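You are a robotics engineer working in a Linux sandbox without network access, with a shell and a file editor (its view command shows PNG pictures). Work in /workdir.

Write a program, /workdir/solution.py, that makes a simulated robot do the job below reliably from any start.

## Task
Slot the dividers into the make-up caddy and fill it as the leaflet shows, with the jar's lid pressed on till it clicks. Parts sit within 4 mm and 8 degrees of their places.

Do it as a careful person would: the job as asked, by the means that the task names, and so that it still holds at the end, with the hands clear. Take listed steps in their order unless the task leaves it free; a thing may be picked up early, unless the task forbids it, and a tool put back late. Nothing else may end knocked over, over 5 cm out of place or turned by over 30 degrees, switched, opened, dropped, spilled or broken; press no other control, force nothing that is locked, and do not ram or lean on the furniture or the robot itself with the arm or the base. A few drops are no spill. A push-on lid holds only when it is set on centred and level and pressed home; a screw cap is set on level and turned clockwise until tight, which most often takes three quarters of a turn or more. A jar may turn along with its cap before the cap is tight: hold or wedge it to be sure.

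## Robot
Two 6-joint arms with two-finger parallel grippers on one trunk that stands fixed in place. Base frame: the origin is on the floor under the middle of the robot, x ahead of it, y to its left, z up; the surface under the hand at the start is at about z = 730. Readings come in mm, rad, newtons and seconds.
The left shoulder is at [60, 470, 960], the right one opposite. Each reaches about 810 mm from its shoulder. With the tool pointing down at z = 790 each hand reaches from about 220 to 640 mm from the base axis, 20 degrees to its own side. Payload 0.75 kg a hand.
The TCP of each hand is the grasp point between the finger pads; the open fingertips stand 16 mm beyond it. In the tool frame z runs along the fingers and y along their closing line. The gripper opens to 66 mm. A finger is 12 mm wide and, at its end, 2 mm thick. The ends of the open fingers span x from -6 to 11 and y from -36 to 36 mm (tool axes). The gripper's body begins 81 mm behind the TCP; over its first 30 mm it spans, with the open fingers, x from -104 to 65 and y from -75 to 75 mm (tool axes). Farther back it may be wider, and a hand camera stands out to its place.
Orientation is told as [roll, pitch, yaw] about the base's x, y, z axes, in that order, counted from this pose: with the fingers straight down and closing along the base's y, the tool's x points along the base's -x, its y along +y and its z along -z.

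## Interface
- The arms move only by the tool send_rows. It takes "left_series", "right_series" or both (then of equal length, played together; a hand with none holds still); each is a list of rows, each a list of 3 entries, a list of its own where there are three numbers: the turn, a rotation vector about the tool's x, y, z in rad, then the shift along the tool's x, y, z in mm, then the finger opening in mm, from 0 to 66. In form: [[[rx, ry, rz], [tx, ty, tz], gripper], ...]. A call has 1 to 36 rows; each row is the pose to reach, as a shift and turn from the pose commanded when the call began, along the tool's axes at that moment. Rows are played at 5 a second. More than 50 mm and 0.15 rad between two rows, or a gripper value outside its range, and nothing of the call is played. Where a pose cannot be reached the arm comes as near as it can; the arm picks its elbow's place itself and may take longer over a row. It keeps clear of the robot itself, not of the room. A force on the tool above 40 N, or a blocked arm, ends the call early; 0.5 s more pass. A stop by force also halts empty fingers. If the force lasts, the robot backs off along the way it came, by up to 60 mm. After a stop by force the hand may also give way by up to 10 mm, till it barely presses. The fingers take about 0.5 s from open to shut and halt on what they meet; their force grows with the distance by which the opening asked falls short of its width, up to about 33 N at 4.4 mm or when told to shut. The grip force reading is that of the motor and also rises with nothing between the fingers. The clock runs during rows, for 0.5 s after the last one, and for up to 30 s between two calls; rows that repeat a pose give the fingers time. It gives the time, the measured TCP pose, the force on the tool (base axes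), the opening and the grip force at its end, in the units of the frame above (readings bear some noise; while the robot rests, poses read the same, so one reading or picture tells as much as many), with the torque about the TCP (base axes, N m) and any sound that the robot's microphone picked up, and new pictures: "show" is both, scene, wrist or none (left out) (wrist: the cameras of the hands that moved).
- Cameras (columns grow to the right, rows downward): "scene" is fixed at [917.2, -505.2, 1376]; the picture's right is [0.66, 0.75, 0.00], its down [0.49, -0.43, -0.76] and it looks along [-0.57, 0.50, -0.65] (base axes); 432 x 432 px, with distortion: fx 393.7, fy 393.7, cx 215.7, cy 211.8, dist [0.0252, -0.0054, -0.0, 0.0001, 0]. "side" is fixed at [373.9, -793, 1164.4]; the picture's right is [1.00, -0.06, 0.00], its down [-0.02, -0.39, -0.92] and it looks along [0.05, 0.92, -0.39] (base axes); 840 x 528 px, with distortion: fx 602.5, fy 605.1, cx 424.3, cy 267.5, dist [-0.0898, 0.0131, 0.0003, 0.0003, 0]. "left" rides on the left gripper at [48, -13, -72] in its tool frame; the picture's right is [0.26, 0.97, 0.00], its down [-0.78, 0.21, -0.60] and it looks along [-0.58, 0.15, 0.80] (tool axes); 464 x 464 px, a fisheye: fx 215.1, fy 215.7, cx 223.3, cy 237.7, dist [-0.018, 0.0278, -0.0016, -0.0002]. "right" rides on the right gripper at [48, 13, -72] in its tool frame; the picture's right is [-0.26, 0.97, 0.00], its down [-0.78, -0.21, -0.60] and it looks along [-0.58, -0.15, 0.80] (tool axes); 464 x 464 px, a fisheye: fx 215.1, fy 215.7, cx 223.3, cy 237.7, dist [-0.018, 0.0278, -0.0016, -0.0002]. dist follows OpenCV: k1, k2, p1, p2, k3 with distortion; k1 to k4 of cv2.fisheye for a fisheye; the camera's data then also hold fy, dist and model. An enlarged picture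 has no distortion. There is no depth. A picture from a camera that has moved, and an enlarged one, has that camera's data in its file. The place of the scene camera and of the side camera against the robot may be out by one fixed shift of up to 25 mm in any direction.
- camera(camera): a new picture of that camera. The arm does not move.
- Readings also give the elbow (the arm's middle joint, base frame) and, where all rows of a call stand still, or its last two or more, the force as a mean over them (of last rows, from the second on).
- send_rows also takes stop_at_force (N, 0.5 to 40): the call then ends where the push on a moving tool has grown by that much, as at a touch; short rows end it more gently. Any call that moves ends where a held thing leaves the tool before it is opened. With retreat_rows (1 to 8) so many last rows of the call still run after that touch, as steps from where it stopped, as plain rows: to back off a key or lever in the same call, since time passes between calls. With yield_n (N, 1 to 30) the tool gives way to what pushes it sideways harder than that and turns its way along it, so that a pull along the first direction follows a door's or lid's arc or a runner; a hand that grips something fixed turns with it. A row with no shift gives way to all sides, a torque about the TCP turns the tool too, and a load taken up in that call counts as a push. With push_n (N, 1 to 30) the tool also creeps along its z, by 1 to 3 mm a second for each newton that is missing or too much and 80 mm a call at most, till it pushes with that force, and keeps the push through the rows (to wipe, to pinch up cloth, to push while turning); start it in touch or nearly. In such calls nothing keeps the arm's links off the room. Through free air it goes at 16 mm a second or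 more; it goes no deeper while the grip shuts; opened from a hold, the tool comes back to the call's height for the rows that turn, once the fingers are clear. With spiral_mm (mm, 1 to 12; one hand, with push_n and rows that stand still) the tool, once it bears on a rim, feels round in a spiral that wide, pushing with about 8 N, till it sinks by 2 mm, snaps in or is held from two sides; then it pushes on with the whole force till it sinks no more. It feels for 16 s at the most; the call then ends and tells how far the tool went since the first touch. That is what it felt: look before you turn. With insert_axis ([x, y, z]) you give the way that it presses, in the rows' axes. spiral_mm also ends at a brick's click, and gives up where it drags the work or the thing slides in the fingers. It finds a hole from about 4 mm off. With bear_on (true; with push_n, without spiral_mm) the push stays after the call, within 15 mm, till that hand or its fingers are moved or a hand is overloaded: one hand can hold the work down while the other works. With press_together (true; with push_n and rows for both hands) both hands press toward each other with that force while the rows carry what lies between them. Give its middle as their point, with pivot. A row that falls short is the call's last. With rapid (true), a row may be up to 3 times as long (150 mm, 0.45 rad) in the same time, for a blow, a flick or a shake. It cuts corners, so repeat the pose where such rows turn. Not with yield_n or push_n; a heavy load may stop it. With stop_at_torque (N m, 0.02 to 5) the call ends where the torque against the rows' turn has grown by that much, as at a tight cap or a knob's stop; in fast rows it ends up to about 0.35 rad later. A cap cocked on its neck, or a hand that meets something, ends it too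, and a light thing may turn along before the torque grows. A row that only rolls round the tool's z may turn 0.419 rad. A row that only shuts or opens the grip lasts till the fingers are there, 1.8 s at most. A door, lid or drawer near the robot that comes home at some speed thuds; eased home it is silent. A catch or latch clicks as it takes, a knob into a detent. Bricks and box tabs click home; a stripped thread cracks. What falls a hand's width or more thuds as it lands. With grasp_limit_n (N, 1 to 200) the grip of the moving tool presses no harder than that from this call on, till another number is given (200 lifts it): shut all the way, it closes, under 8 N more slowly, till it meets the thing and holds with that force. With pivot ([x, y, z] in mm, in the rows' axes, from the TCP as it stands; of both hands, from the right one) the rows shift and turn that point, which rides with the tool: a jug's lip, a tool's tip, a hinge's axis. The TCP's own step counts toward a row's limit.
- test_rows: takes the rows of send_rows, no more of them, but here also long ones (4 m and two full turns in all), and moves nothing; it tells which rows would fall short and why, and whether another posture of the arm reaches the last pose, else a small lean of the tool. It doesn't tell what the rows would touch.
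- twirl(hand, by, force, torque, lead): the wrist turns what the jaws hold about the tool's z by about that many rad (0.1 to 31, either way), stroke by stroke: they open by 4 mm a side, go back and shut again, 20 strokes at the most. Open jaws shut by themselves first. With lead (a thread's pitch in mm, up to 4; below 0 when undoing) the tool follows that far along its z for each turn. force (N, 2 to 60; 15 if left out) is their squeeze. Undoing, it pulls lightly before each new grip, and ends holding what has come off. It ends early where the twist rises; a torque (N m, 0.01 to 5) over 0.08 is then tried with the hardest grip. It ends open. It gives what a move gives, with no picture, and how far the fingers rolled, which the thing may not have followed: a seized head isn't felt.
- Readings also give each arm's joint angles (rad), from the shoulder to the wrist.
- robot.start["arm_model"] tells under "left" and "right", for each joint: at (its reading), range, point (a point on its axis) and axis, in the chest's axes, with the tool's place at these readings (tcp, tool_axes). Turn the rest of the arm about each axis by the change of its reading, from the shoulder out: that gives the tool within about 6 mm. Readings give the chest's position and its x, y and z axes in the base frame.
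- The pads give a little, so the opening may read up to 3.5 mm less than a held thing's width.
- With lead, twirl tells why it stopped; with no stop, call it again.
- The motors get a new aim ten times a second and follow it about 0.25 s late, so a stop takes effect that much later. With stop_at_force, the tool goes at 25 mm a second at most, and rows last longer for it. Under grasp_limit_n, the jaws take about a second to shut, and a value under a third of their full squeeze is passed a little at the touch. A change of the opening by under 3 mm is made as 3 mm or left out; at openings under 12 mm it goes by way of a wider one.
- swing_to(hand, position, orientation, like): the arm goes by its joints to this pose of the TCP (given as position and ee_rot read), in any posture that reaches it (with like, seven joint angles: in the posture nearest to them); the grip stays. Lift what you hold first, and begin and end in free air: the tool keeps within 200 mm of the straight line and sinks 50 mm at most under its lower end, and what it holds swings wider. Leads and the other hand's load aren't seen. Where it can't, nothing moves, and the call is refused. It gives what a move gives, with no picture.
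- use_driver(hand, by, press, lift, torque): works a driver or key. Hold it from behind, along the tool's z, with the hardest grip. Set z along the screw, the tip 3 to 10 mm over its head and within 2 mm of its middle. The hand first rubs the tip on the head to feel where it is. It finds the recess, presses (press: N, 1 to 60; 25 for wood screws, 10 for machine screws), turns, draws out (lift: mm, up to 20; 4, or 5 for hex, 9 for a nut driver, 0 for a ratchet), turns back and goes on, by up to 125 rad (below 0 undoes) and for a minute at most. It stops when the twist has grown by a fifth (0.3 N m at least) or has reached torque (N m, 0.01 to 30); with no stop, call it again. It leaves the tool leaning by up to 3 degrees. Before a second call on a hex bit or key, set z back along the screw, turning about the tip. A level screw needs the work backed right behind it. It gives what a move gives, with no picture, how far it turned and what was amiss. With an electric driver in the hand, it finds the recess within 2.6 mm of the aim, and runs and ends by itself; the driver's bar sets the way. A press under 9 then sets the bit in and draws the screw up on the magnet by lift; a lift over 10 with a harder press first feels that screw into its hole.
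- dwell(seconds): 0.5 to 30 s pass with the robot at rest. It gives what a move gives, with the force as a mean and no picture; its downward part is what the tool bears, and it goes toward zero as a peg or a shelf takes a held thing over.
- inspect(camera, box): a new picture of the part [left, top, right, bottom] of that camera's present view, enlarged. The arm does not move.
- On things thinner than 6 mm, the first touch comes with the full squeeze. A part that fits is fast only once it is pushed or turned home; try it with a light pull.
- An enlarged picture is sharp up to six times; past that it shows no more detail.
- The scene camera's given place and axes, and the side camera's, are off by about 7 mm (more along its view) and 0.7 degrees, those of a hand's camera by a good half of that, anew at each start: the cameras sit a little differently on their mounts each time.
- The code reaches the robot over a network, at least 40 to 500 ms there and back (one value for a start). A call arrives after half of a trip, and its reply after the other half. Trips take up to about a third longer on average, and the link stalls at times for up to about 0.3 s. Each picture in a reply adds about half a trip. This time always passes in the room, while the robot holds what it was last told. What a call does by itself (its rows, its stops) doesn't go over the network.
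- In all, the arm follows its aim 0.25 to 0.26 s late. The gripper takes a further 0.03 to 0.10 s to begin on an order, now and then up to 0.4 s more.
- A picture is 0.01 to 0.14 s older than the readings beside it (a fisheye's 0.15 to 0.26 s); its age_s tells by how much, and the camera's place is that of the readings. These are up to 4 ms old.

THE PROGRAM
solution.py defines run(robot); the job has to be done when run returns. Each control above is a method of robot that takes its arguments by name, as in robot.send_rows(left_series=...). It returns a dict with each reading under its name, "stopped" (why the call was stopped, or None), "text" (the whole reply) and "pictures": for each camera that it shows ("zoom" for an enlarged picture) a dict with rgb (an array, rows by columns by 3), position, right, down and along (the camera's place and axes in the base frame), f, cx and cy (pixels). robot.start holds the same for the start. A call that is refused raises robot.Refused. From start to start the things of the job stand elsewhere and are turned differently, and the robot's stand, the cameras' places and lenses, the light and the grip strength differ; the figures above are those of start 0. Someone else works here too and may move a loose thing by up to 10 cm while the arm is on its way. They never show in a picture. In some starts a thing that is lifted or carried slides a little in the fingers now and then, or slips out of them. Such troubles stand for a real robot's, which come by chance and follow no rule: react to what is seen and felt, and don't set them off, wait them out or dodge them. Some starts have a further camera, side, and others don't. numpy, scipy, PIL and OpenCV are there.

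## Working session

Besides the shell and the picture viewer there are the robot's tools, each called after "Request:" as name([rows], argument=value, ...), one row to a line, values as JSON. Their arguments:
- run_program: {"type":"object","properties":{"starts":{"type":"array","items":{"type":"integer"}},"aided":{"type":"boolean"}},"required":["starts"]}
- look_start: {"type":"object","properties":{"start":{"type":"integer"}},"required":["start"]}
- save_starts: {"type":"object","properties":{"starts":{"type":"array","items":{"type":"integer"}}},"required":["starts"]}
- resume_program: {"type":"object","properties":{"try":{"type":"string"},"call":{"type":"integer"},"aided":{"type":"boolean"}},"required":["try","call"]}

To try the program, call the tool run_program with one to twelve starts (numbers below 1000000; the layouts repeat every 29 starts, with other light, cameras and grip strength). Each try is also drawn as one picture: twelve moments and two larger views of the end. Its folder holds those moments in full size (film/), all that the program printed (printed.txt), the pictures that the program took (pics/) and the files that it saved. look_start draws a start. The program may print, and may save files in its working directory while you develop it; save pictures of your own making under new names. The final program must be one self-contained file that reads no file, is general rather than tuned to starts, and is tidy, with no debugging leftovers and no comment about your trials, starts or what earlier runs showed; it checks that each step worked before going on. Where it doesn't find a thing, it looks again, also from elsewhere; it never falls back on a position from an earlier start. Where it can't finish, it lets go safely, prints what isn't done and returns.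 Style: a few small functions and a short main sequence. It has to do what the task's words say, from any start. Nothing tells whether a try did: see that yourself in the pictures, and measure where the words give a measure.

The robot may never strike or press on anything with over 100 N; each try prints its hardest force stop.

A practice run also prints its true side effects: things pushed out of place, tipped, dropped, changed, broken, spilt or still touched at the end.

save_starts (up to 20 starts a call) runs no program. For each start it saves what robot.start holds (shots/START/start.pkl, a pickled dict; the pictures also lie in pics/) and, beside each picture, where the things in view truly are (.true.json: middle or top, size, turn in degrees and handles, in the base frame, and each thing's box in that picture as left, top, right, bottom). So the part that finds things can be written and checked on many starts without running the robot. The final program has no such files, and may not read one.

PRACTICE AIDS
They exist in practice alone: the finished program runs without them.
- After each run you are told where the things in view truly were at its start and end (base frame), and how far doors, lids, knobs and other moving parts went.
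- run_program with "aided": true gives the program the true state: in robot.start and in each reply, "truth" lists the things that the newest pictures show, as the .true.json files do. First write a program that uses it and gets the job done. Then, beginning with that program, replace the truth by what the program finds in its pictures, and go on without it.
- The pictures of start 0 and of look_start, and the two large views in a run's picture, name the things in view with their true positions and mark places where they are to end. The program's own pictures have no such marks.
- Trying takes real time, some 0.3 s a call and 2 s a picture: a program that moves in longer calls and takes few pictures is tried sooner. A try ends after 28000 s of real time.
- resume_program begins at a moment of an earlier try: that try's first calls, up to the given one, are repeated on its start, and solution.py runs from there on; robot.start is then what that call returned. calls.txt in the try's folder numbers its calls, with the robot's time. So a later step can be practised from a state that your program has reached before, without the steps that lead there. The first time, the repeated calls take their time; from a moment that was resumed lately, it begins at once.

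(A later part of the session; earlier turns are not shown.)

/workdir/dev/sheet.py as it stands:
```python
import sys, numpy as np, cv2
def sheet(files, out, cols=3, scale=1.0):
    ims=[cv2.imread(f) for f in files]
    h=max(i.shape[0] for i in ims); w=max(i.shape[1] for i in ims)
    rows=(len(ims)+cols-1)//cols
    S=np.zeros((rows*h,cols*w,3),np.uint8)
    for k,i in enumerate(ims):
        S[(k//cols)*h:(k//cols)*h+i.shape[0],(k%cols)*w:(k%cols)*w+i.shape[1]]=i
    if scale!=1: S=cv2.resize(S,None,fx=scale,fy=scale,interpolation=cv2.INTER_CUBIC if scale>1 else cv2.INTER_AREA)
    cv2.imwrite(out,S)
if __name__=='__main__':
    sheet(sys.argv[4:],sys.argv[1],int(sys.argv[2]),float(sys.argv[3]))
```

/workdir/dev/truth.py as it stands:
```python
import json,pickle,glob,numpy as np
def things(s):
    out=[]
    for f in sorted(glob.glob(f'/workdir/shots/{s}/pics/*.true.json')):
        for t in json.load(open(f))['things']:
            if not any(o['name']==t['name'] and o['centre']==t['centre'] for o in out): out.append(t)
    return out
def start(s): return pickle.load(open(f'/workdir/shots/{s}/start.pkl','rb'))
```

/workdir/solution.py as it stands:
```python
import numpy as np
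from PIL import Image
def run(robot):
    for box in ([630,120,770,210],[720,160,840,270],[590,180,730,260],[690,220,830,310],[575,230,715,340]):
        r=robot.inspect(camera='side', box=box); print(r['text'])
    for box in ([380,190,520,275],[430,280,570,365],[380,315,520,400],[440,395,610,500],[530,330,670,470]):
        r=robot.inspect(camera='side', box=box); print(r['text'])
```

View /workdir/view/a.png

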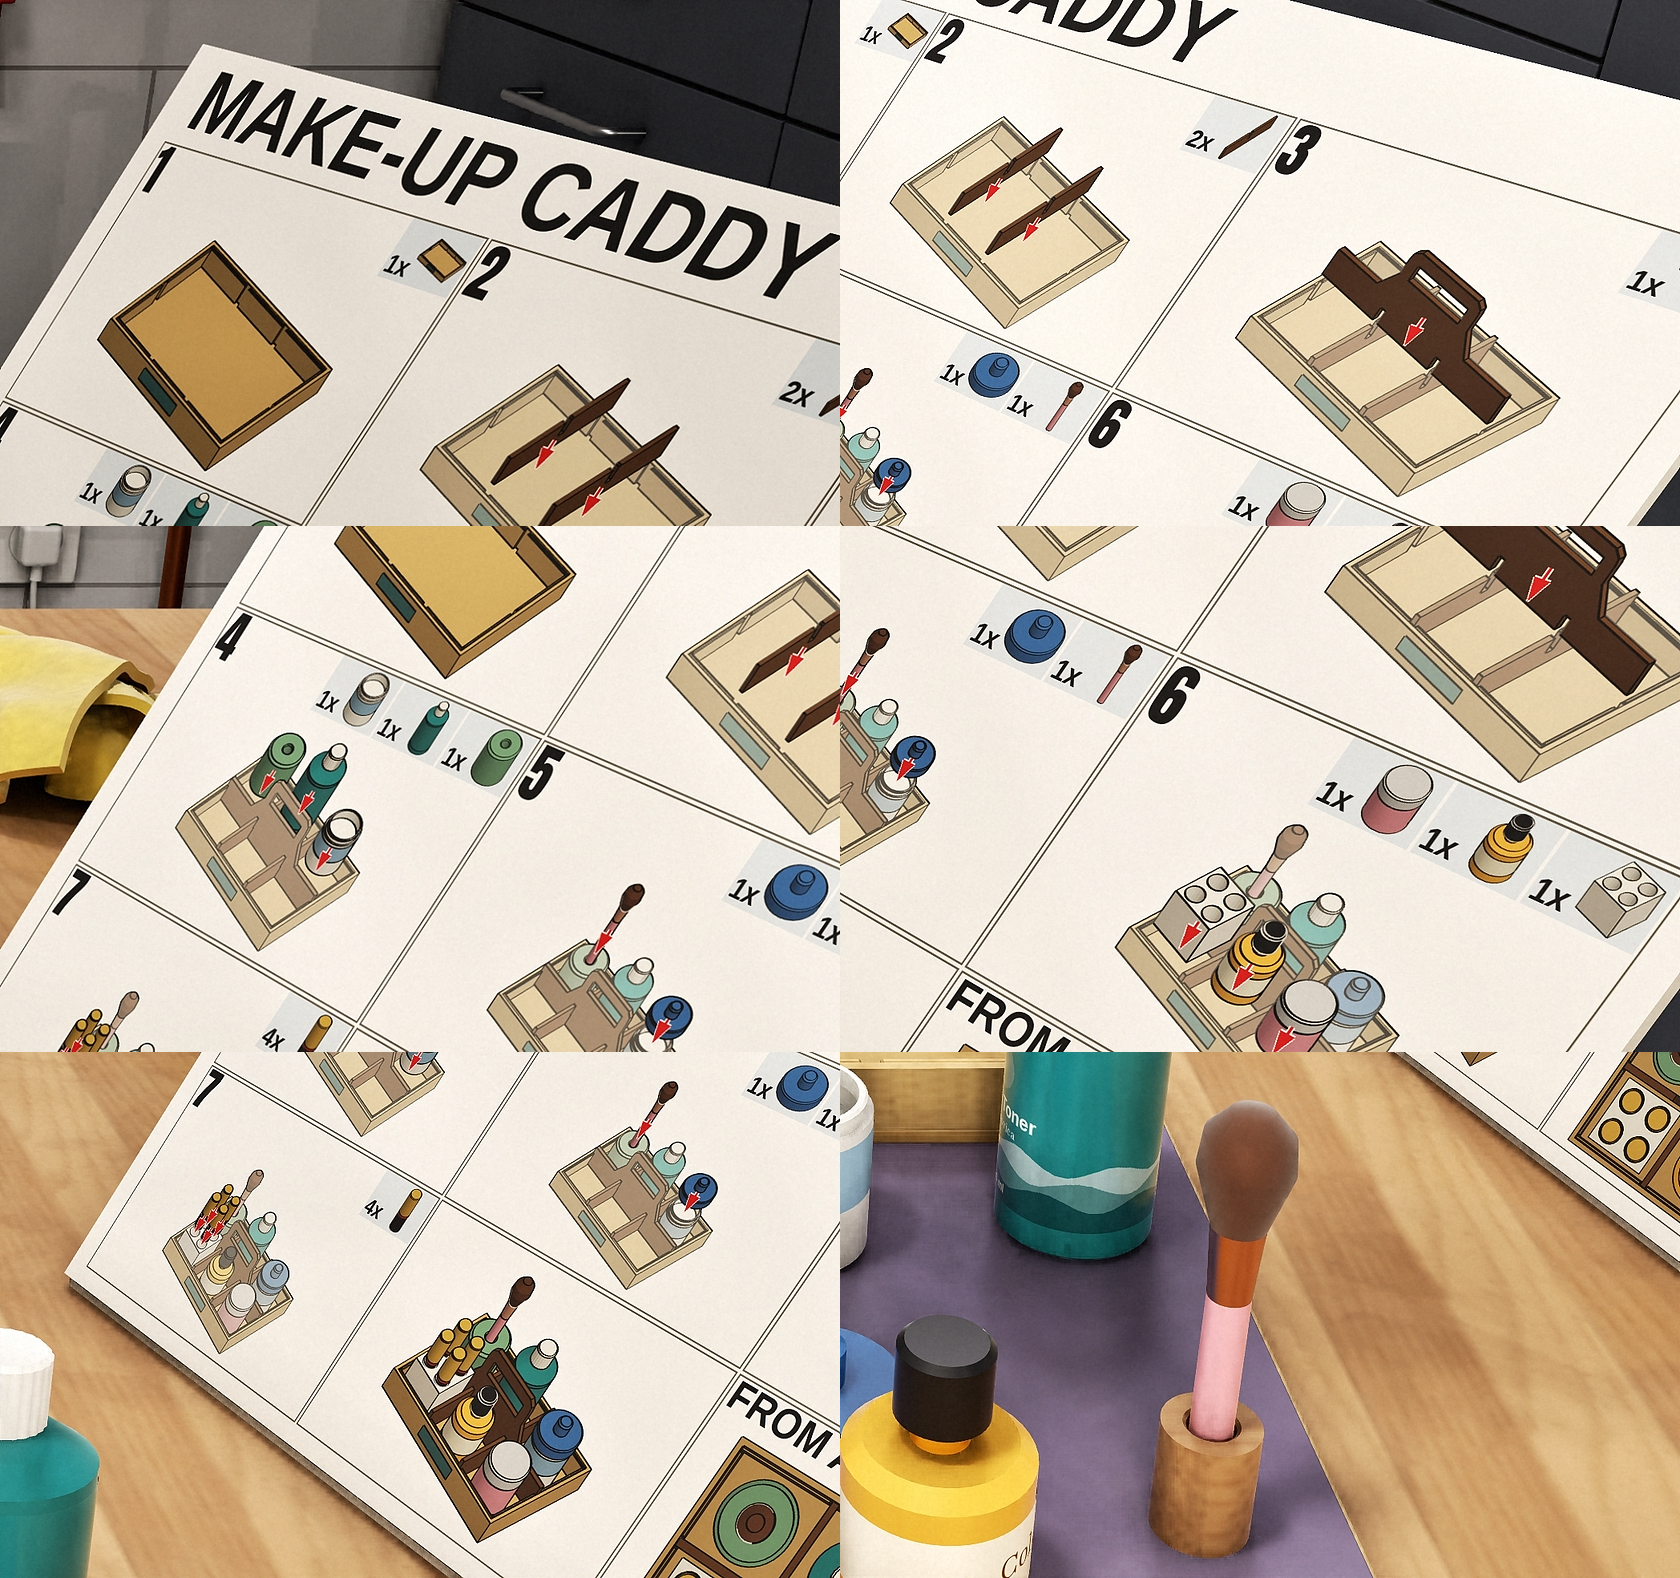

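View /workdir/view/b.png

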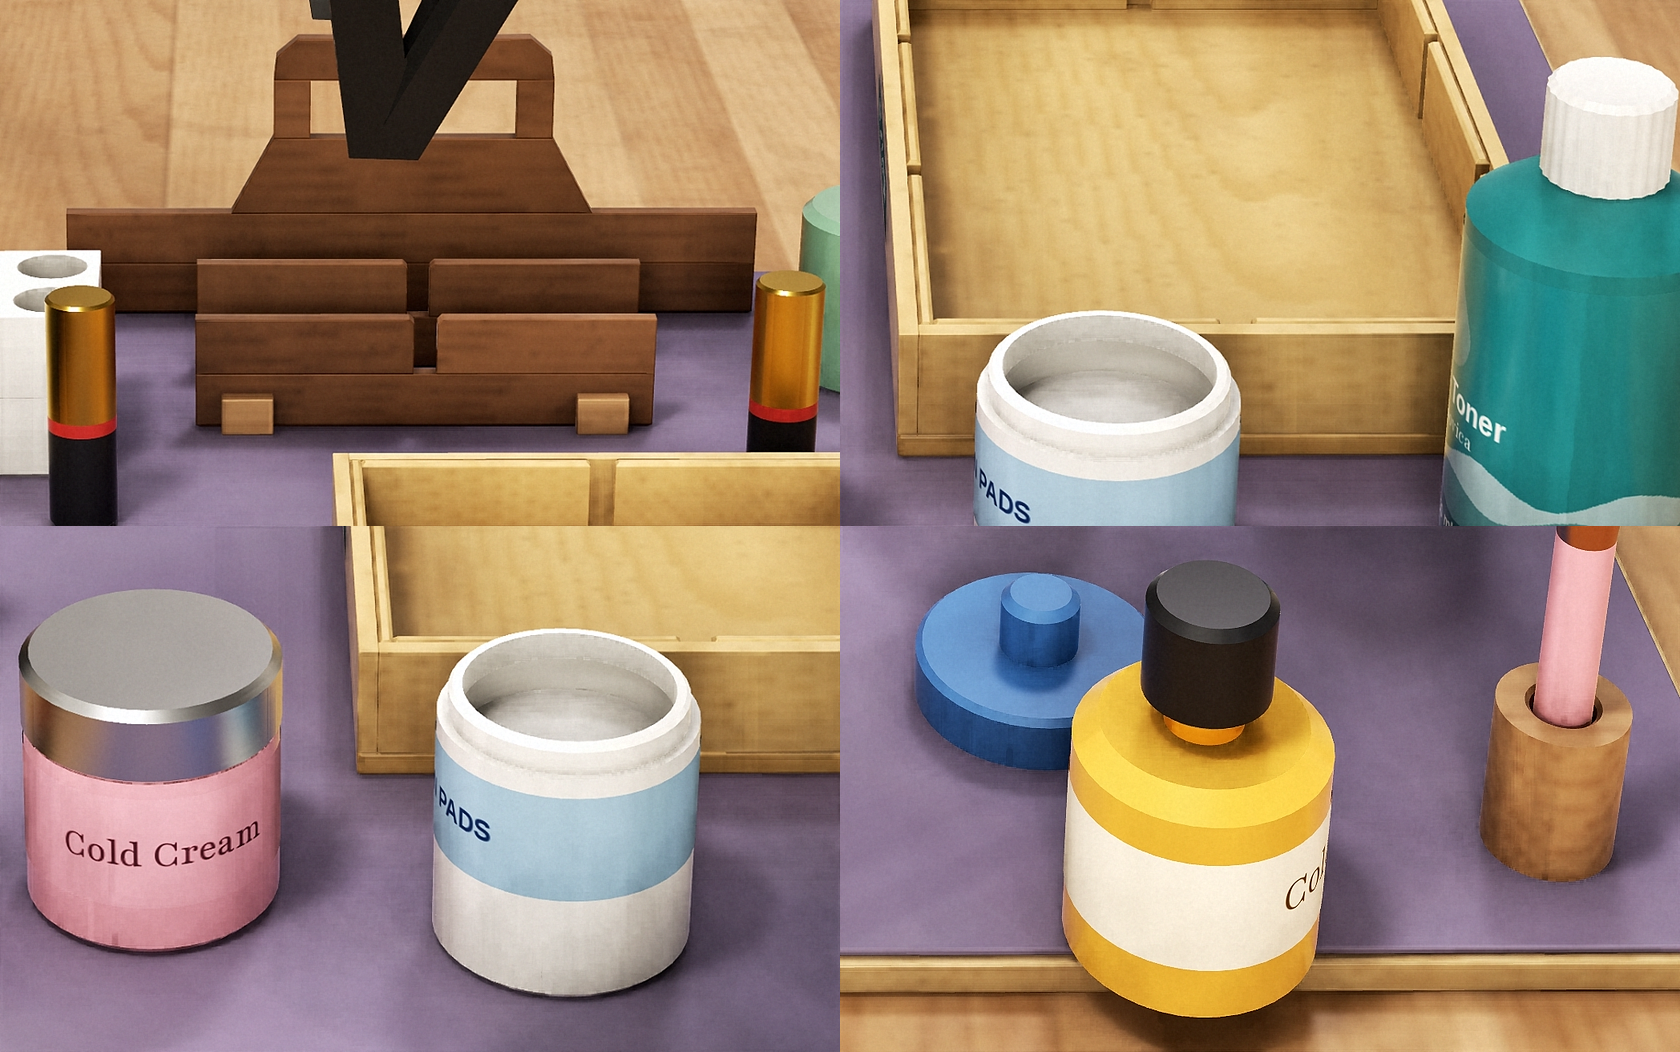

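```bash
cd /workdir; cat > dev/layouts.py <<'E'
import sys; sys.path.insert(0,'/workdir/dev')
from truth import *
import cv2
ims=[]
def R(a): a=np.radians(a); return np.array([[np.cos(a),-np.sin(a)],[np.sin(a),np.cos(a)]])
col={'short divider':(30,60,120),'handle divider':(30,60,120),'lipstick holder':(120,120,120),'gold lipstick':(0,140,200),'brush stand':(120,200,120),'blusher brush':(150,100,255),'cotton pad jar':(250,200,150),'toner bottle':(140,140,0),'cologne bottle':(0,220,255),'cold cream jar':(200,150,255),'jar lid':(220,100,0),'caddy tray':(80,170,200),'purple work board':(200,120,160)}
for s in range(29):
    T=things(s)
    tr=[t for t in T if t['name']=='caddy tray']; b=[t for t in T if 'board' in t['name']]
    if tr:
        t=tr[0]; c=np.array(t['centre'][:2])-R(t['yaw'])@[0,45]; T.append(dict(name='purple work board',centre=list(c)+[0],size=[720,320,0],yaw=t['yaw'],tilt=0))
    else:
        t=b[0]; c=np.array(t['centre'][:2])+R(t['yaw'])@[0,45]; T.append(dict(name='caddy tray',centre=list(c)+[0],size=[240,152,0],yaw=t['yaw'],tilt=0))
    tray=[t for t in T if t['name']=='caddy tray'][0]
    if s<8: print(s,[(t['name'][:9],tuple(np.round(R(-tray['yaw'])@(np.array(t['centre'][:2])-tray['centre'][:2])).astype(int).tolist())) for t in T if t['name'] in('short divider','handle divider','jar lid','blusher brush')])
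    k=0.3
    im=np.full((240,360,3),255,np.uint8)
    P=lambda p:(int(180-p[1]*k),int(240-p[0]*k))
    for y in (470,-470): cv2.circle(im,P((60,y)),10,(0,0,0),-1); cv2.circle(im,P((60,y)),int(650*k),(200,200,200),1)
    for t in T:
        c=np.array(t['centre'][:2]); sx,sy=t['size'][:2]
        if 'divider' in t['name'] or t['name'] in('lipstick holder','caddy tray','purple work board'):
            cv2.polylines(im,[np.array([P(c+R(t['yaw'])@[a*sx/2,b*sy/2]) for a,b in((1,1),(1,-1),(-1,-1),(-1,1))])],True,col[t['name']],2 if 'holder' in t['name'] else 1)
        else: cv2.circle(im,P(c),int(sx/2*k),col[t['name']],-1)
        if t['tilt']>30: cv2.drawMarker(im,P(c),(0,0,255),cv2.MARKER_TILTED_CROSS,12,2)
        elif t['tilt']>0: cv2.drawMarker(im,P(c),(0,0,0),cv2.MARKER_CROSS,8,1)
    cv2.putText(im,str(s),(5,15),0,0.5,(0,0,0)); cv2.rectangle(im,(0,0),(359,239),(0,0,0))
    ims.append(im)
ims.append(im*0)
cv2.imwrite('/workdir/view/a.png',np.vstack([np.hstack(ims[i:i+5]) for i in range(0,30,5)]))
E
python3 dev/layouts.py; python3 dev/sheet.py view/b.png 6 0.72 $(for i in $(seq 12 29); do echo shots/$i/pics/000_scene.png; done)
```

```text
0 [('short div', (-267, -46)), ('short div', (-217, -45)), ('handle di', (-317, -46)), ('blusher b', (325, 72)), ('jar lid', (276, -34))]
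1 [('short div', (-269, -43)), ('short div', (-219, -44)), ('handle di', (-319, -43)), ('blusher b', (325, 68)), ('jar lid', (274, -36))]
2 [('short div', (-268, -47)), ('short div', (-218, -46)), ('handle di', (-318, -47)), ('blusher b', (324, 73)), ('jar lid', (275, -34))]
3 [('short div', (-268, -44)), ('short div', (-219, -44)), ('handle di', (-318, -44)), ('blusher b', (325, 69)), ('jar lid', (275, -36))]
4 [('short div', (-268, -47)), ('short div', (-218, -47)), ('handle di', (-319, -47)), ('blusher b', (324, 73)), ('jar lid', (275, -32))]
5 [('short div', (-268, -47)), ('short div', (-217, -46)), ('handle di', (-317, -47)), ('blusher b', (325, 72)), ('jar lid', (276, -33))]
6 [('short div', (-268, -45)), ('short div', (-219, -46)), ('handle di', (-318, -46)), ('blusher b', (325, 71)), ('jar lid', (274, -35))]
7 [('short div', (-268, -45)), ('short div', (-219, -45)), ('handle di', (-318, -45)), ('blusher b', (325, 69)), ('jar lid', (275, -36))]
```

View /workdir/view/a.png

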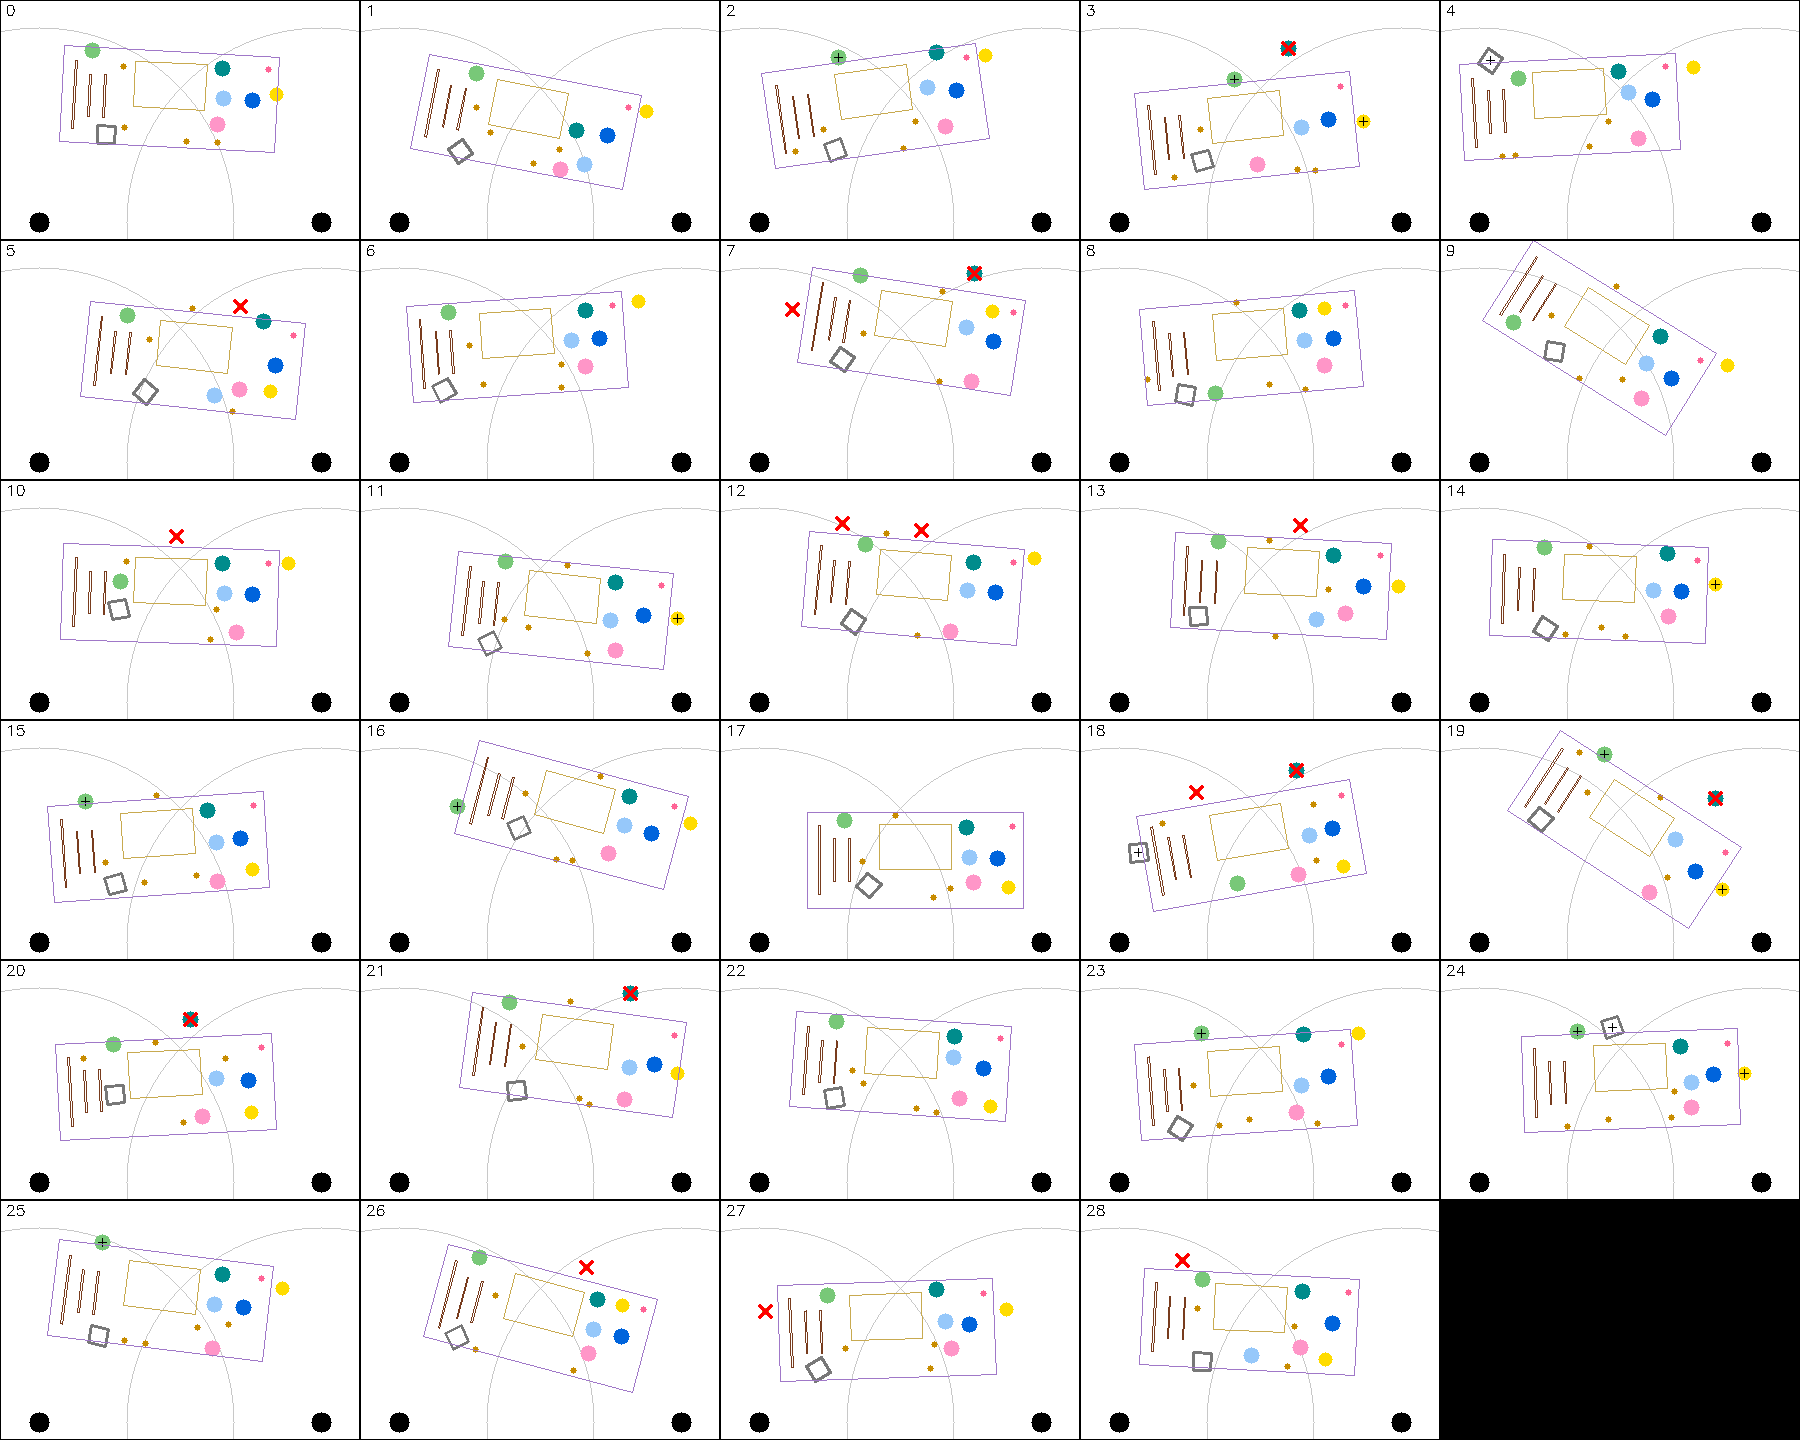

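View /workdir/view/b.png

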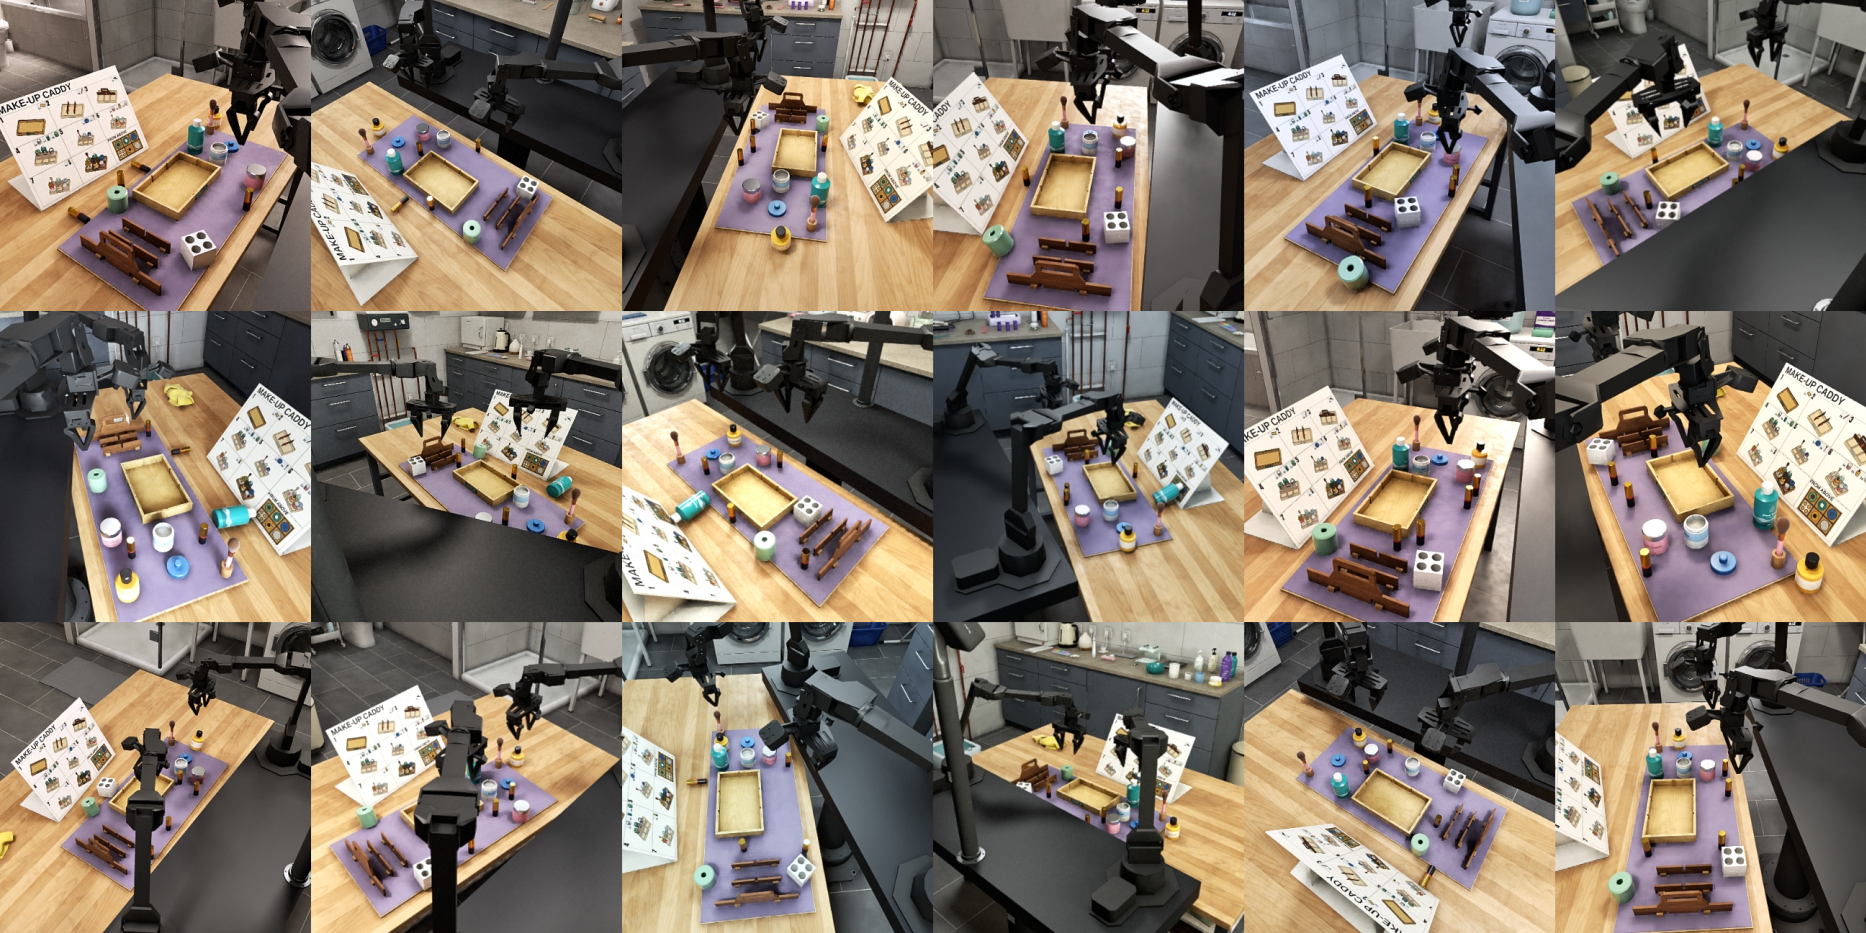

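```bash
cd /workdir
cat > dev/kin.py <<'E'
import numpy as np
from scipy.spatial.transform import Rotation as Rot
DOWN=np.diag([-1.,1,-1])
SIDE={'left':1,'right':-1}
def pose(R=None,p=(0,0,0)):
    T=np.eye(4)
    if R is not None: T[:3,:3]=R
    T[:3,3]=p
    return T
def rv(v): return Rot.from_rotvec(v).as_matrix()
def rx(a): return rv([a,0,0])
def ry(a): return rv([0,a,0])
def rz(a): return rv([0,0,a])
def inv(T): return pose(T[:3,:3].T,-T[:3,:3].T@T[:3,3])
def logr(R): return Rot.from_matrix(R[:3,:3]).as_rotvec()
def read(r,h): return pose(Rot.from_euler('xyz',r[h+'_ee_rot']).as_matrix()@DOWN,r[h+'_position'])
def joints(r,h): return np.delete(np.array(r[h+'_joint angles']),2)
def fk(h,q):
    s=-SIDE[h]
    T=pose(rz(s*q[0])@ry(q[1]),(60,470*SIDE[h],960))@pose(ry(q[2])@rz(s*q[3]),(59.55,0,300))@pose(ry(q[4])@rz(s*q[5]),(0,0,300))
    return T@pose(None,(0,0,199.7))
LO=np.array([-3.05,-1.81,0.035,-3.05,-1.83,-3.05]); HI=np.array([3.05,1.22,3.1,3.05,2.2,3.05])
def ik(h,T):
    s=-SIDE[h]
    w=T[:3,3]-199.7*T[:3,2]-(60,470*SIDE[h],960)
    a=np.arctan2(w[1],w[0]); d=np.linalg.norm(w); U=np.hypot(59.55,300); o=np.arctan2(59.55,300)
    c=(d*d-U*U-9e4)/(600*U)
    if abs(c)>1: return None
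    e=np.arccos(c)
    q1=np.arctan2(np.hypot(w[0],w[1]),w[2])-np.arctan2(300*np.sin(e),U+300*c)-o
    M=(rz(a)@ry(q1+e+o)).T@T[:3,:3]
    return np.array([s*a,q1,e+o,s*np.arctan2(M[1,2],M[0,2]),np.arccos(M[2,2]),s*np.arctan2(M[2,1],-M[2,0])])
E
python3 - <<'E'
import sys; sys.path.insert(0,'/workdir/dev')
from truth import *; from kin import *
np.set_printoptions(precision=3,suppress=True)
for s in range(3):
    r=start(s)
    for h in SIDE:
        q=joints(r,h); T=read(r,h); D=inv(T)@fk(h,q)
        print(h,D[:3,3],logr(D),ik(h,T)-q)
for s in range(12):
    r=start(s)
    p=r['pictures']; c=p['left']; T=inv(read(r,'left'))@pose(np.c_[c['right'],c['down'],c['along']],c['position'])
    print(s,[(k,v['rgb'].shape[:2],v['f'],v['cx'],v['cy']) for k,v in p.items() if k!='right'],c['dist'],T[:3,3],T[:3,2], r['arm_model']['left']['point'][1])
E
cat > dev/exp_base.py <<'E'
import pickle, time, os
class Rig:
    def __init__(s,robot):
        s.robot=robot; s.last=robot.start; s.log=[]
        s.cmd={h:read(robot.start,h) for h in SIDE}; s.grip={h:66. for h in SIDE}
        s.rec(robot.start,None,'start')
    def rec(s,r,h,tag):
        d={k:v for k,v in r.items()}
        d.update(cmd={k:v.copy() for k,v in s.cmd.items()},hand=h,tag=tag,wall=time.time()); s.log.append(d)
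        if 'left_position' in r: s.last=r
        return r
    def play(s,h,Ts,grip=None,tag='',**kw):
        if grip is not None: s.grip[h]=grip
        for i in range(0,len(Ts),36):
            rows=[]
            for T in Ts[i:i+36]:
                D=inv(s.cmd[h])@T; rows.append([logr(D).tolist(),D[:3,3].tolist(),s.grip[h]])
            k=dict(kw)
            if i+36<len(Ts): k.pop('show',None)
            r=s.robot.send_rows(**{h+'_series':rows},**k); s.cmd[h]=T
            s.rec(r,h,tag)
            if r['stopped']: print('STOP',tag,r['stopped'])
        return r
    def line(s,h,T,step=40,**kw):
        A=s.cmd[h]; D=inv(A)@T; w=logr(D)
        n=int(max(np.linalg.norm(D[:3,3])/step,np.linalg.norm(w)/0.13))+1
        return s.play(h,[A@pose(rv(w*k/n),D[:3,3]*k/n) for k in range(1,n+1)]+[T]*kw.pop('hold',0),**kw)
    def save(s): pickle.dump(s.log,open('log.pkl','wb'))
def aim(h,p,yaw=0,lean=0):
    a=np.arctan2(p[1]-470*SIDE[h],p[0]-60)
    return pose(rz(a)@ry(-np.radians(lean))@rz(np.radians(yaw))@DOWN,p)
E
cat > dev/exp1.py <<'E'
def run(robot):
    print(os.getcwd(), os.cpu_count())
    g=Rig(robot); rng=np.random.default_rng(1)
    tr=robot.start['truth']; print(tr[0])
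    for h in SIDE:
        s=SIDE[h]
        g.line(h,aim(h,(330,s*330,1000)))
    for h in SIDE:
        s=SIDE[h]
        n=0
        while n<22:
            p=(rng.uniform(300,560),s*rng.uniform(-60,330),rng.uniform(905,980))
            T=aim(h,p,rng.uniform(-100,100),rng.uniform(-5,45))
            q=ik(h,T)
            if q is None or q[1]>1.15 or q[2]<0.5 or q[2]>2.1: continue
            n+=1
            r=g.line(h,T,show='wrist',tag='pose',hold=2)
            D=read(r,h); print(h,np.round(D[:3,3]-T[:3,3],1),np.round(np.degrees(logr(D@inv(T))),2),np.round(joints(r,h)-q,3),r[h+'_force'])
        T=aim(h,(420,s*60,950),0,20)
        for gr in (66,40,20,0,66):
            r=g.line(h,T,grip=gr,show='wrist',tag='grip',hold=4)
        print(r['text'])
        g.line(h,aim(h,(330,s*330,1000)))
    g.save()
E
cat dev/kin.py dev/exp_base.py dev/exp1.py > solution.py
```

```text
left [ 0.373 -0.145 -0.128] [ 0.     0.001 -0.   ] [-0.001  0.     0.    -0.001 -0.001 -0.001]
right [ 0.087 -0.23   0.477] [ 0.001  0.001 -0.   ] [ 0.    -0.    -0.001 -0.     0.     0.   ]
left [ 0.018  0.289 -0.066] [ 0.001  0.001 -0.   ] [ 0.001  0.001 -0.001 -0.001 -0.     0.001]
right [-0.214 -0.123 -0.377] [-0.     0.001 -0.002] [ 0.001 -0.     0.002 -0.001 -0.002  0.003]
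left [ 0.307 -0.473 -0.084] [0.001 0.    0.002] [-0.001  0.    -0.    -0.001  0.001  0.001]
right [-0.121 -0.054 -0.298] [-0.002  0.    -0.002] [ 0.001  0.001 -0.    -0.001  0.001  0.003]
0 [('scene', (432, 432), 393.7, 215.7, 211.8), ('left', (464, 464), 215.1, 223.3, 237.7), ('side', (528, 840), 602.5, 424.3, 267.5)] [-0.018  0.028 -0.002 -0.   ] [ 48.288 -12.761 -73.495] [-0.578  0.155  0.801] [60.0, 470.0, 0.0]
1 [('scene', (432, 432), 365.9, 215.7, 211.8), ('left', (464, 464), 215.1, 223.3, 237.7), ('side', (528, 840), 657.3, 424.3, 267.5)] [-0.018  0.028 -0.002 -0.   ] [ 47.985 -12.832 -73.695] [-0.578  0.153  0.802] [60.0, 470.0, 0.0]
2 [('scene', (432, 432), 452.3, 215.7, 211.8), ('left', (464, 464), 215.1, 223.3, 237.7), ('side', (528, 840), 657.3, 424.3, 267.5)] [-0.018  0.028 -0.002 -0.   ] [ 48.163 -12.685 -73.56 ] [-0.576  0.151  0.803] [60.0, 470.0, 0.0]
3 [('scene', (432, 432), 378.0, 215.7, 211.8), ('left', (464, 464), 215.1, 223.3, 237.7), ('side', (528, 840), 657.3, 424.3, 267.5)] [-0.018  0.028 -0.002 -0.   ] [ 47.965 -13.089 -73.82 ] [-0.578  0.152  0.801] [60.0, 470.0, 0.0]
4 [('scene', (432, 432), 413.4, 215.7, 211.8), ('left', (464, 464), 215.1, 223.3, 237.7), ('side', (528, 840), 657.3, 424.3, 267.5)] [-0.018  0.028 -0.002 -0.   ] [ 48.138 -12.932 -73.588] [-0.576  0.154  0.803] [60.0, 470.0, 0.0]
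5 [('scene', (432, 432), 580.3, 215.7, 211.8), ('left', (464, 464), 215.1, 223.3, 237.7), ('side', (528, 840), 657.3, 424.3, 267.5)] [-0.018  0.028 -0.002 -0.   ] [ 48.135 -13.26  -73.606] [-0.577  0.154  0.802] [60.0, 470.0, 0.0]
6 [('scene', (432, 432), 353.7, 215.7, 211.8), ('left', (464, 464), 215.1, 223.3, 237.7), ('side', (528, 840), 657.3, 424.3, 267.5)] [-0.018  0.028 -0.002 -0.   ] [ 47.989 -12.959 -73.699] [-0.578  0.154  0.801] [60.0, 470.0, 0.0]
7 [('scene', (432, 432), 447.3, 215.7, 211.8), ('left', (464, 464), 215.1, 223.3, 237.7), ('side', (528, 840), 580.1, 424.3, 267.5)] [-0.018  0.028 -0.002 -0.   ] [ 48.135 -13.014 -73.531] [-0.578  0.152  0.802] [60.0, 470.0, 0.0]
8 [('scene', (432, 432), 514.8, 215.7, 211.8), ('left', (464, 464), 215.1, 223.3, 237.7), ('side', (528, 840), 657.3, 424.3, 267.5)] [-0.018  0.028 -0.002 -0.   ] [ 47.942 -13.017 -73.675] [-0.577  0.152  0.803] [60.0, 470.0, 0.0]
9 [('scene', (432, 432), 417.2, 215.7, 211.8), ('left', (464, 464), 215.1, 223.3, 237.7), ('side', (528, 840), 645.0, 424.3, 267.5)] [-0.018  0.028 -0.002 -0.   ] [ 47.844 -12.868 -73.799] [-0.577  0.153  0.802] [60.0, 470.0, 0.0]
10 [('scene', (432, 432), 583.0, 215.7, 211.8), ('left', (464, 464), 215.1, 223.3, 237.7), ('side', (528, 840), 657.3, 424.3, 267.5)] [-0.018  0.028 -0.002 -0.   ] [ 48.244 -13.195 -73.714] [-0.577  0.152  0.802] [60.0, 470.0, 0.0]
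11 [('scene', (432, 432), 482.1, 215.7, 211.8), ('left', (464, 464), 215.1, 223.3, 237.7), ('side', (528, 840), 649.4, 424.3, 267.5)] [-0.018  0.028 -0.002 -0.   ] [ 48.037 -12.858 -73.703] [-0.575  0.155  0.804] [60.0, 470.0, 0.0]
```

Request:
run_program(starts=[0], aided=true)

```text
start 0: the program ran to its end; ended at 174 s after 58 calls; force stops 0; side effects: none; picture: runs/005_start0/film.png
truly, at the start (base frame, mm): short divider middle [482.0, 302.0, 758.0], turned -3.0 degrees; short divider middle [480.0, 252.0, 758.0], turned -3.0 degrees; handle divider middle [485.0, 352.0, 788.0], turned -3.0 degrees; lipstick holder middle [351.0, 246.0, 766.0], turned -2.0 degrees; gold lipstick middle [374.0, 184.0, 775.0], turned 72.0 degrees; gold lipstick middle [579.0, 187.0, 775.0], turned -180.0 degrees; gold lipstick middle [324.0, -125.0, 775.0], turned 179.0 degrees; gold lipstick middle [327.0, -23.0, 775.0], turned -175.0 degrees; brush stand middle [632.0, 291.0, 768.0], turned 116.0 degrees; blusher brush middle [569.0, -296.0, 807.0], turned -93.0 degrees; cotton pad jar middle [471.0, -146.0, 769.0], turned -93.0 degrees; toner bottle middle [571.0, -140.0, 799.0], turned -93.0 degrees; cologne bottle middle [486.0, -320.0, 782.0], turned 75.0 degrees; cold cream jar middle [386.0, -126.0, 769.0], turned 6.0 degrees; jar lid middle [466.0, -241.0, 753.0], turned -93.0 degrees; purple work board middle [469.0, 35.0, 752.0], turned -93.0 degrees
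truly, at the end (base frame, mm): short divider middle [482.0, 302.0, 758.0], turned -3.0 degrees; short divider middle [480.0, 252.0, 758.0], turned -3.0 degrees; handle divider middle [485.0, 352.0, 788.0], turned -3.0 degrees; lipstick holder middle [351.0, 246.0, 766.0], turned -2.0 degrees; gold lipstick middle [374.0, 184.0, 775.0], turned 72.0 degrees; gold lipstick middle [579.0, 187.0, 775.0], turned -180.0 degrees; gold lipstick middle [324.0, -125.0, 775.0], turned 179.0 degrees; gold lipstick middle [327.0, -23.0, 775.0], turned -175.0 degrees; brush stand middle [632.0, 291.0, 768.0], turned 116.0 degrees; blusher brush middle [569.0, -296.0, 807.0], turned -93.0 degrees; cotton pad jar middle [471.0, -146.0, 769.0], turned -93.0 degrees; toner bottle middle [571.0, -140.0, 799.0], turned -93.0 degrees; cologne bottle middle [486.0, -320.0, 782.0], turned 75.0 degrees; cold cream jar middle [386.0, -126.0, 769.0], turned 6.0 degrees; jar lid middle [466.0, -241.0, 753.0], turned -93.0 degrees; purple work board middle [469.0, 35.0, 752.0], turned -93.0 degrees
49  0.62] [ 0.001  0.038 -0.012 -0.002  0.004 -0.008] [15.7, 10.0, 1.0]
right [  1.8  -0.4 -14.5] [-1.31  0.71 -0.1 ] [-0.     0.033 -0.008 -0.007  0.001  0.002] [12.1, 11.7, 0.6]
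right [ -0.2   1.5 -12.6] [-1.33  0.57 -0.11] [ 0.008  0.026 -0.004 -0.026  0.003  0.023] [7.7, 9.4, -0.6]
right [-2.2  0.2  2.9] [ 0.03 -0.15 -0.15] [ 0.005 -0.011  0.008 -0.003 -0.     0.008] [-11.8, -7.0, -2.3]
right [ 1.1 -1.4  2.6] [-0.2  -0.36 -0.15] [-0.    -0.003 -0.003 -0.009  0.006  0.001] [-13.4, -18.1, -3.7]
right [ 0.4  0.7 -4.1] [-0.13  0.15  0.3 ] [ 0.001  0.011  0.002  0.    -0.009 -0.004] [7.6, 6.2, -1.2]
right [-0.8 -1.9  2.2] [ 0.15 -0.21 -0.62] [-0.002 -0.013  0.016  0.    -0.008  0.007] [-14.9, -9.9, -5.0]
right [  1.2  -1.8 -10.9] [-1.45  0.67 -0.14] [-0.001  0.026 -0.007 -0.007  0.007  0.003] [7.6, 9.9, -0.6]
right [ -0.9   0.6 -12.7] [-1.58  0.29  0.02] [ 0.007  0.029 -0.006 -0.024  0.004  0.019] [6.8, 9.5, -2.0]
right [ 1.2 -1.4  1.3] [-0.3  -0.55  0.34] [-0.    -0.002 -0.001 -0.009  0.003 -0.007] [-12.8, -17.9, -3.4]
right [  2.    1.3 -17. ] [-1.69  0.29 -0.54] [ 0.002  0.036 -0.01  -0.01   0.002  0.011] [8.8, 15.0, 1.4]
right [ 0.4  0.5 -9.7] [-1.66  0.33  0.13] [ 0.005  0.027 -0.012 -0.017  0.012  0.01 ] [6.7, 10.3, -0.3]
right [ 2.3  2.2 -2.7] [-0.18 -0.17  0.24] [ 0.005  0.013 -0.005 -0.003 -0.007  0.001] [8.7, 5.5, 0.4]
right [-4.6 -0.8  1.9] [-0.22 -0.04 -0.03] [ 0.004 -0.016  0.014 -0.007  0.003  0.008] [-8.5, -3.3, -2.3]
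right [ 1.9 -1.7  1.9] [-0.28 -0.49 -0.07] [-0.002 -0.004  0.001 -0.014  0.003  0.005] [-7.0, -12.5, -1.4]
right [ 1.   1.7 -7.2] [-0.77  0.13  0.5 ] [ 0.003  0.021 -0.005 -0.009 -0.003 -0.002] [7.5, 7.3, -1.4]
time_s: 171.2
left_position: [331.0, 328.7, 995.7]
left_ee_rot: [-0.009, 0.007, -0.48]
left_force: [6.8, -4.5, 0.3]
left_mean force: [6.73, -3.77, -0.26]
left_ft_torque: [-0.17, -0.15, -0.02]
left_opening: 65.9
left_gripper_force: 0.1
left_joint angles: [0.475, -0.145, 0.0, 1.951, 0.009, 1.344, -0.007]
left_elbow: [73.9, 462.9, 1265.2]
right_position: [420.4, -62.2, 952.9]
right_ee_rot: [-0.007, -0.352, 0.848]
right_force: [-5.6, -6.4, -0.6]
right_mean force: [-5.5, -6.89, -1.52]
right_ft_torque: [0.13, -0.05, 0.0]
right_opening: 65.9
right_gripper_force: 0.0
right_joint angles: [0.85, 0.443, 0.0, 1.347, -0.009, 1.0, 0.003]
right_elbow: [180.1, -332.9, 1206.0]
right joints allow a turn about the tool's z of: [2.967, -2.967]
chest position: [-0.1, 0.0, 960.2]
chest axes: [[1.0, 0.0, 0.0], [0.0, 1.0, 0.0], [0.0, 0.0, 1.0]]
```

```bash
cd /workdir; ls -la runs/005_start0; head -5 runs/005_start0/printed.txt; df -h . | tail -1; python3 - <<'E'
import pickle,numpy as np,cv2
L=pickle.load(open('runs/005_start0/log.pkl','rb'))
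print(L[-1]['wall']-L[0]['wall'])
ims=[l['pictures'][l['hand']]['rgb'][...,::-1] for l in L[1:] if l.get('pictures')]
sel=[0,1,2,3,22,24,25,30,33,36,49,52]
cv2.imwrite('view/a.png',np.vstack([np.hstack([ims[j] for j in sel[i:i+4]]) for i in (0,4,8)]))
E
```

```text
total 38788
drwxr-xr-x 4 agent agent     4096 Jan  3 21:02 .
drwxr-xr-x 5 agent agent     4096 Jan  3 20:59 ..
-rw-r--r-- 1 agent agent     1173 Jan  1  1970 calls.txt
drwxr-xr-x 2 agent agent     4096 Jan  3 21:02 film
-rw-r--r-- 1 agent agent  1316937 Jan  1  1970 film.png
-rw-r--r-- 1 agent agent 38364364 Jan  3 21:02 log.pkl
drwxr-xr-x 2 agent agent     4096 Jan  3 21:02 pics
-rw-r--r-- 1 agent agent     6453 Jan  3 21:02 printed.txt
-rw-r--r-- 1 agent agent     3810 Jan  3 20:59 solution.py
/workdir/runs/005_start0 2
{'name': 'short divider', 'centre': [482.0, 302.0, 758.0], 'size': [142.0, 5.0, 36.0], 'yaw': -3.0, 'tilt': 0, 'foot_top_z': [740.0, 776.0]}
left [-3.3  0.3  2.7] [-0.63  0.26 -0.2 ] [-0.004 -0.014  0.009  0.016  0.006 -0.016] [-8.0, 4.2, 0.0]
left [-1.3  0.8  2.9] [-0.64 -0.27  0.43] [-0.003 -0.014  0.01   0.009 -0.005 -0.   ] [-9.4, 6.2, -2.6]
left [-1.6  1.3  3.5] [-0.31  0.21  0.18] [-0.003 -0.011  0.007  0.007  0.005 -0.003] [-10.6, 8.3, -1.7]
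/dev/vda        252G  1.7G   80G   2% /
183.53354740142822
```

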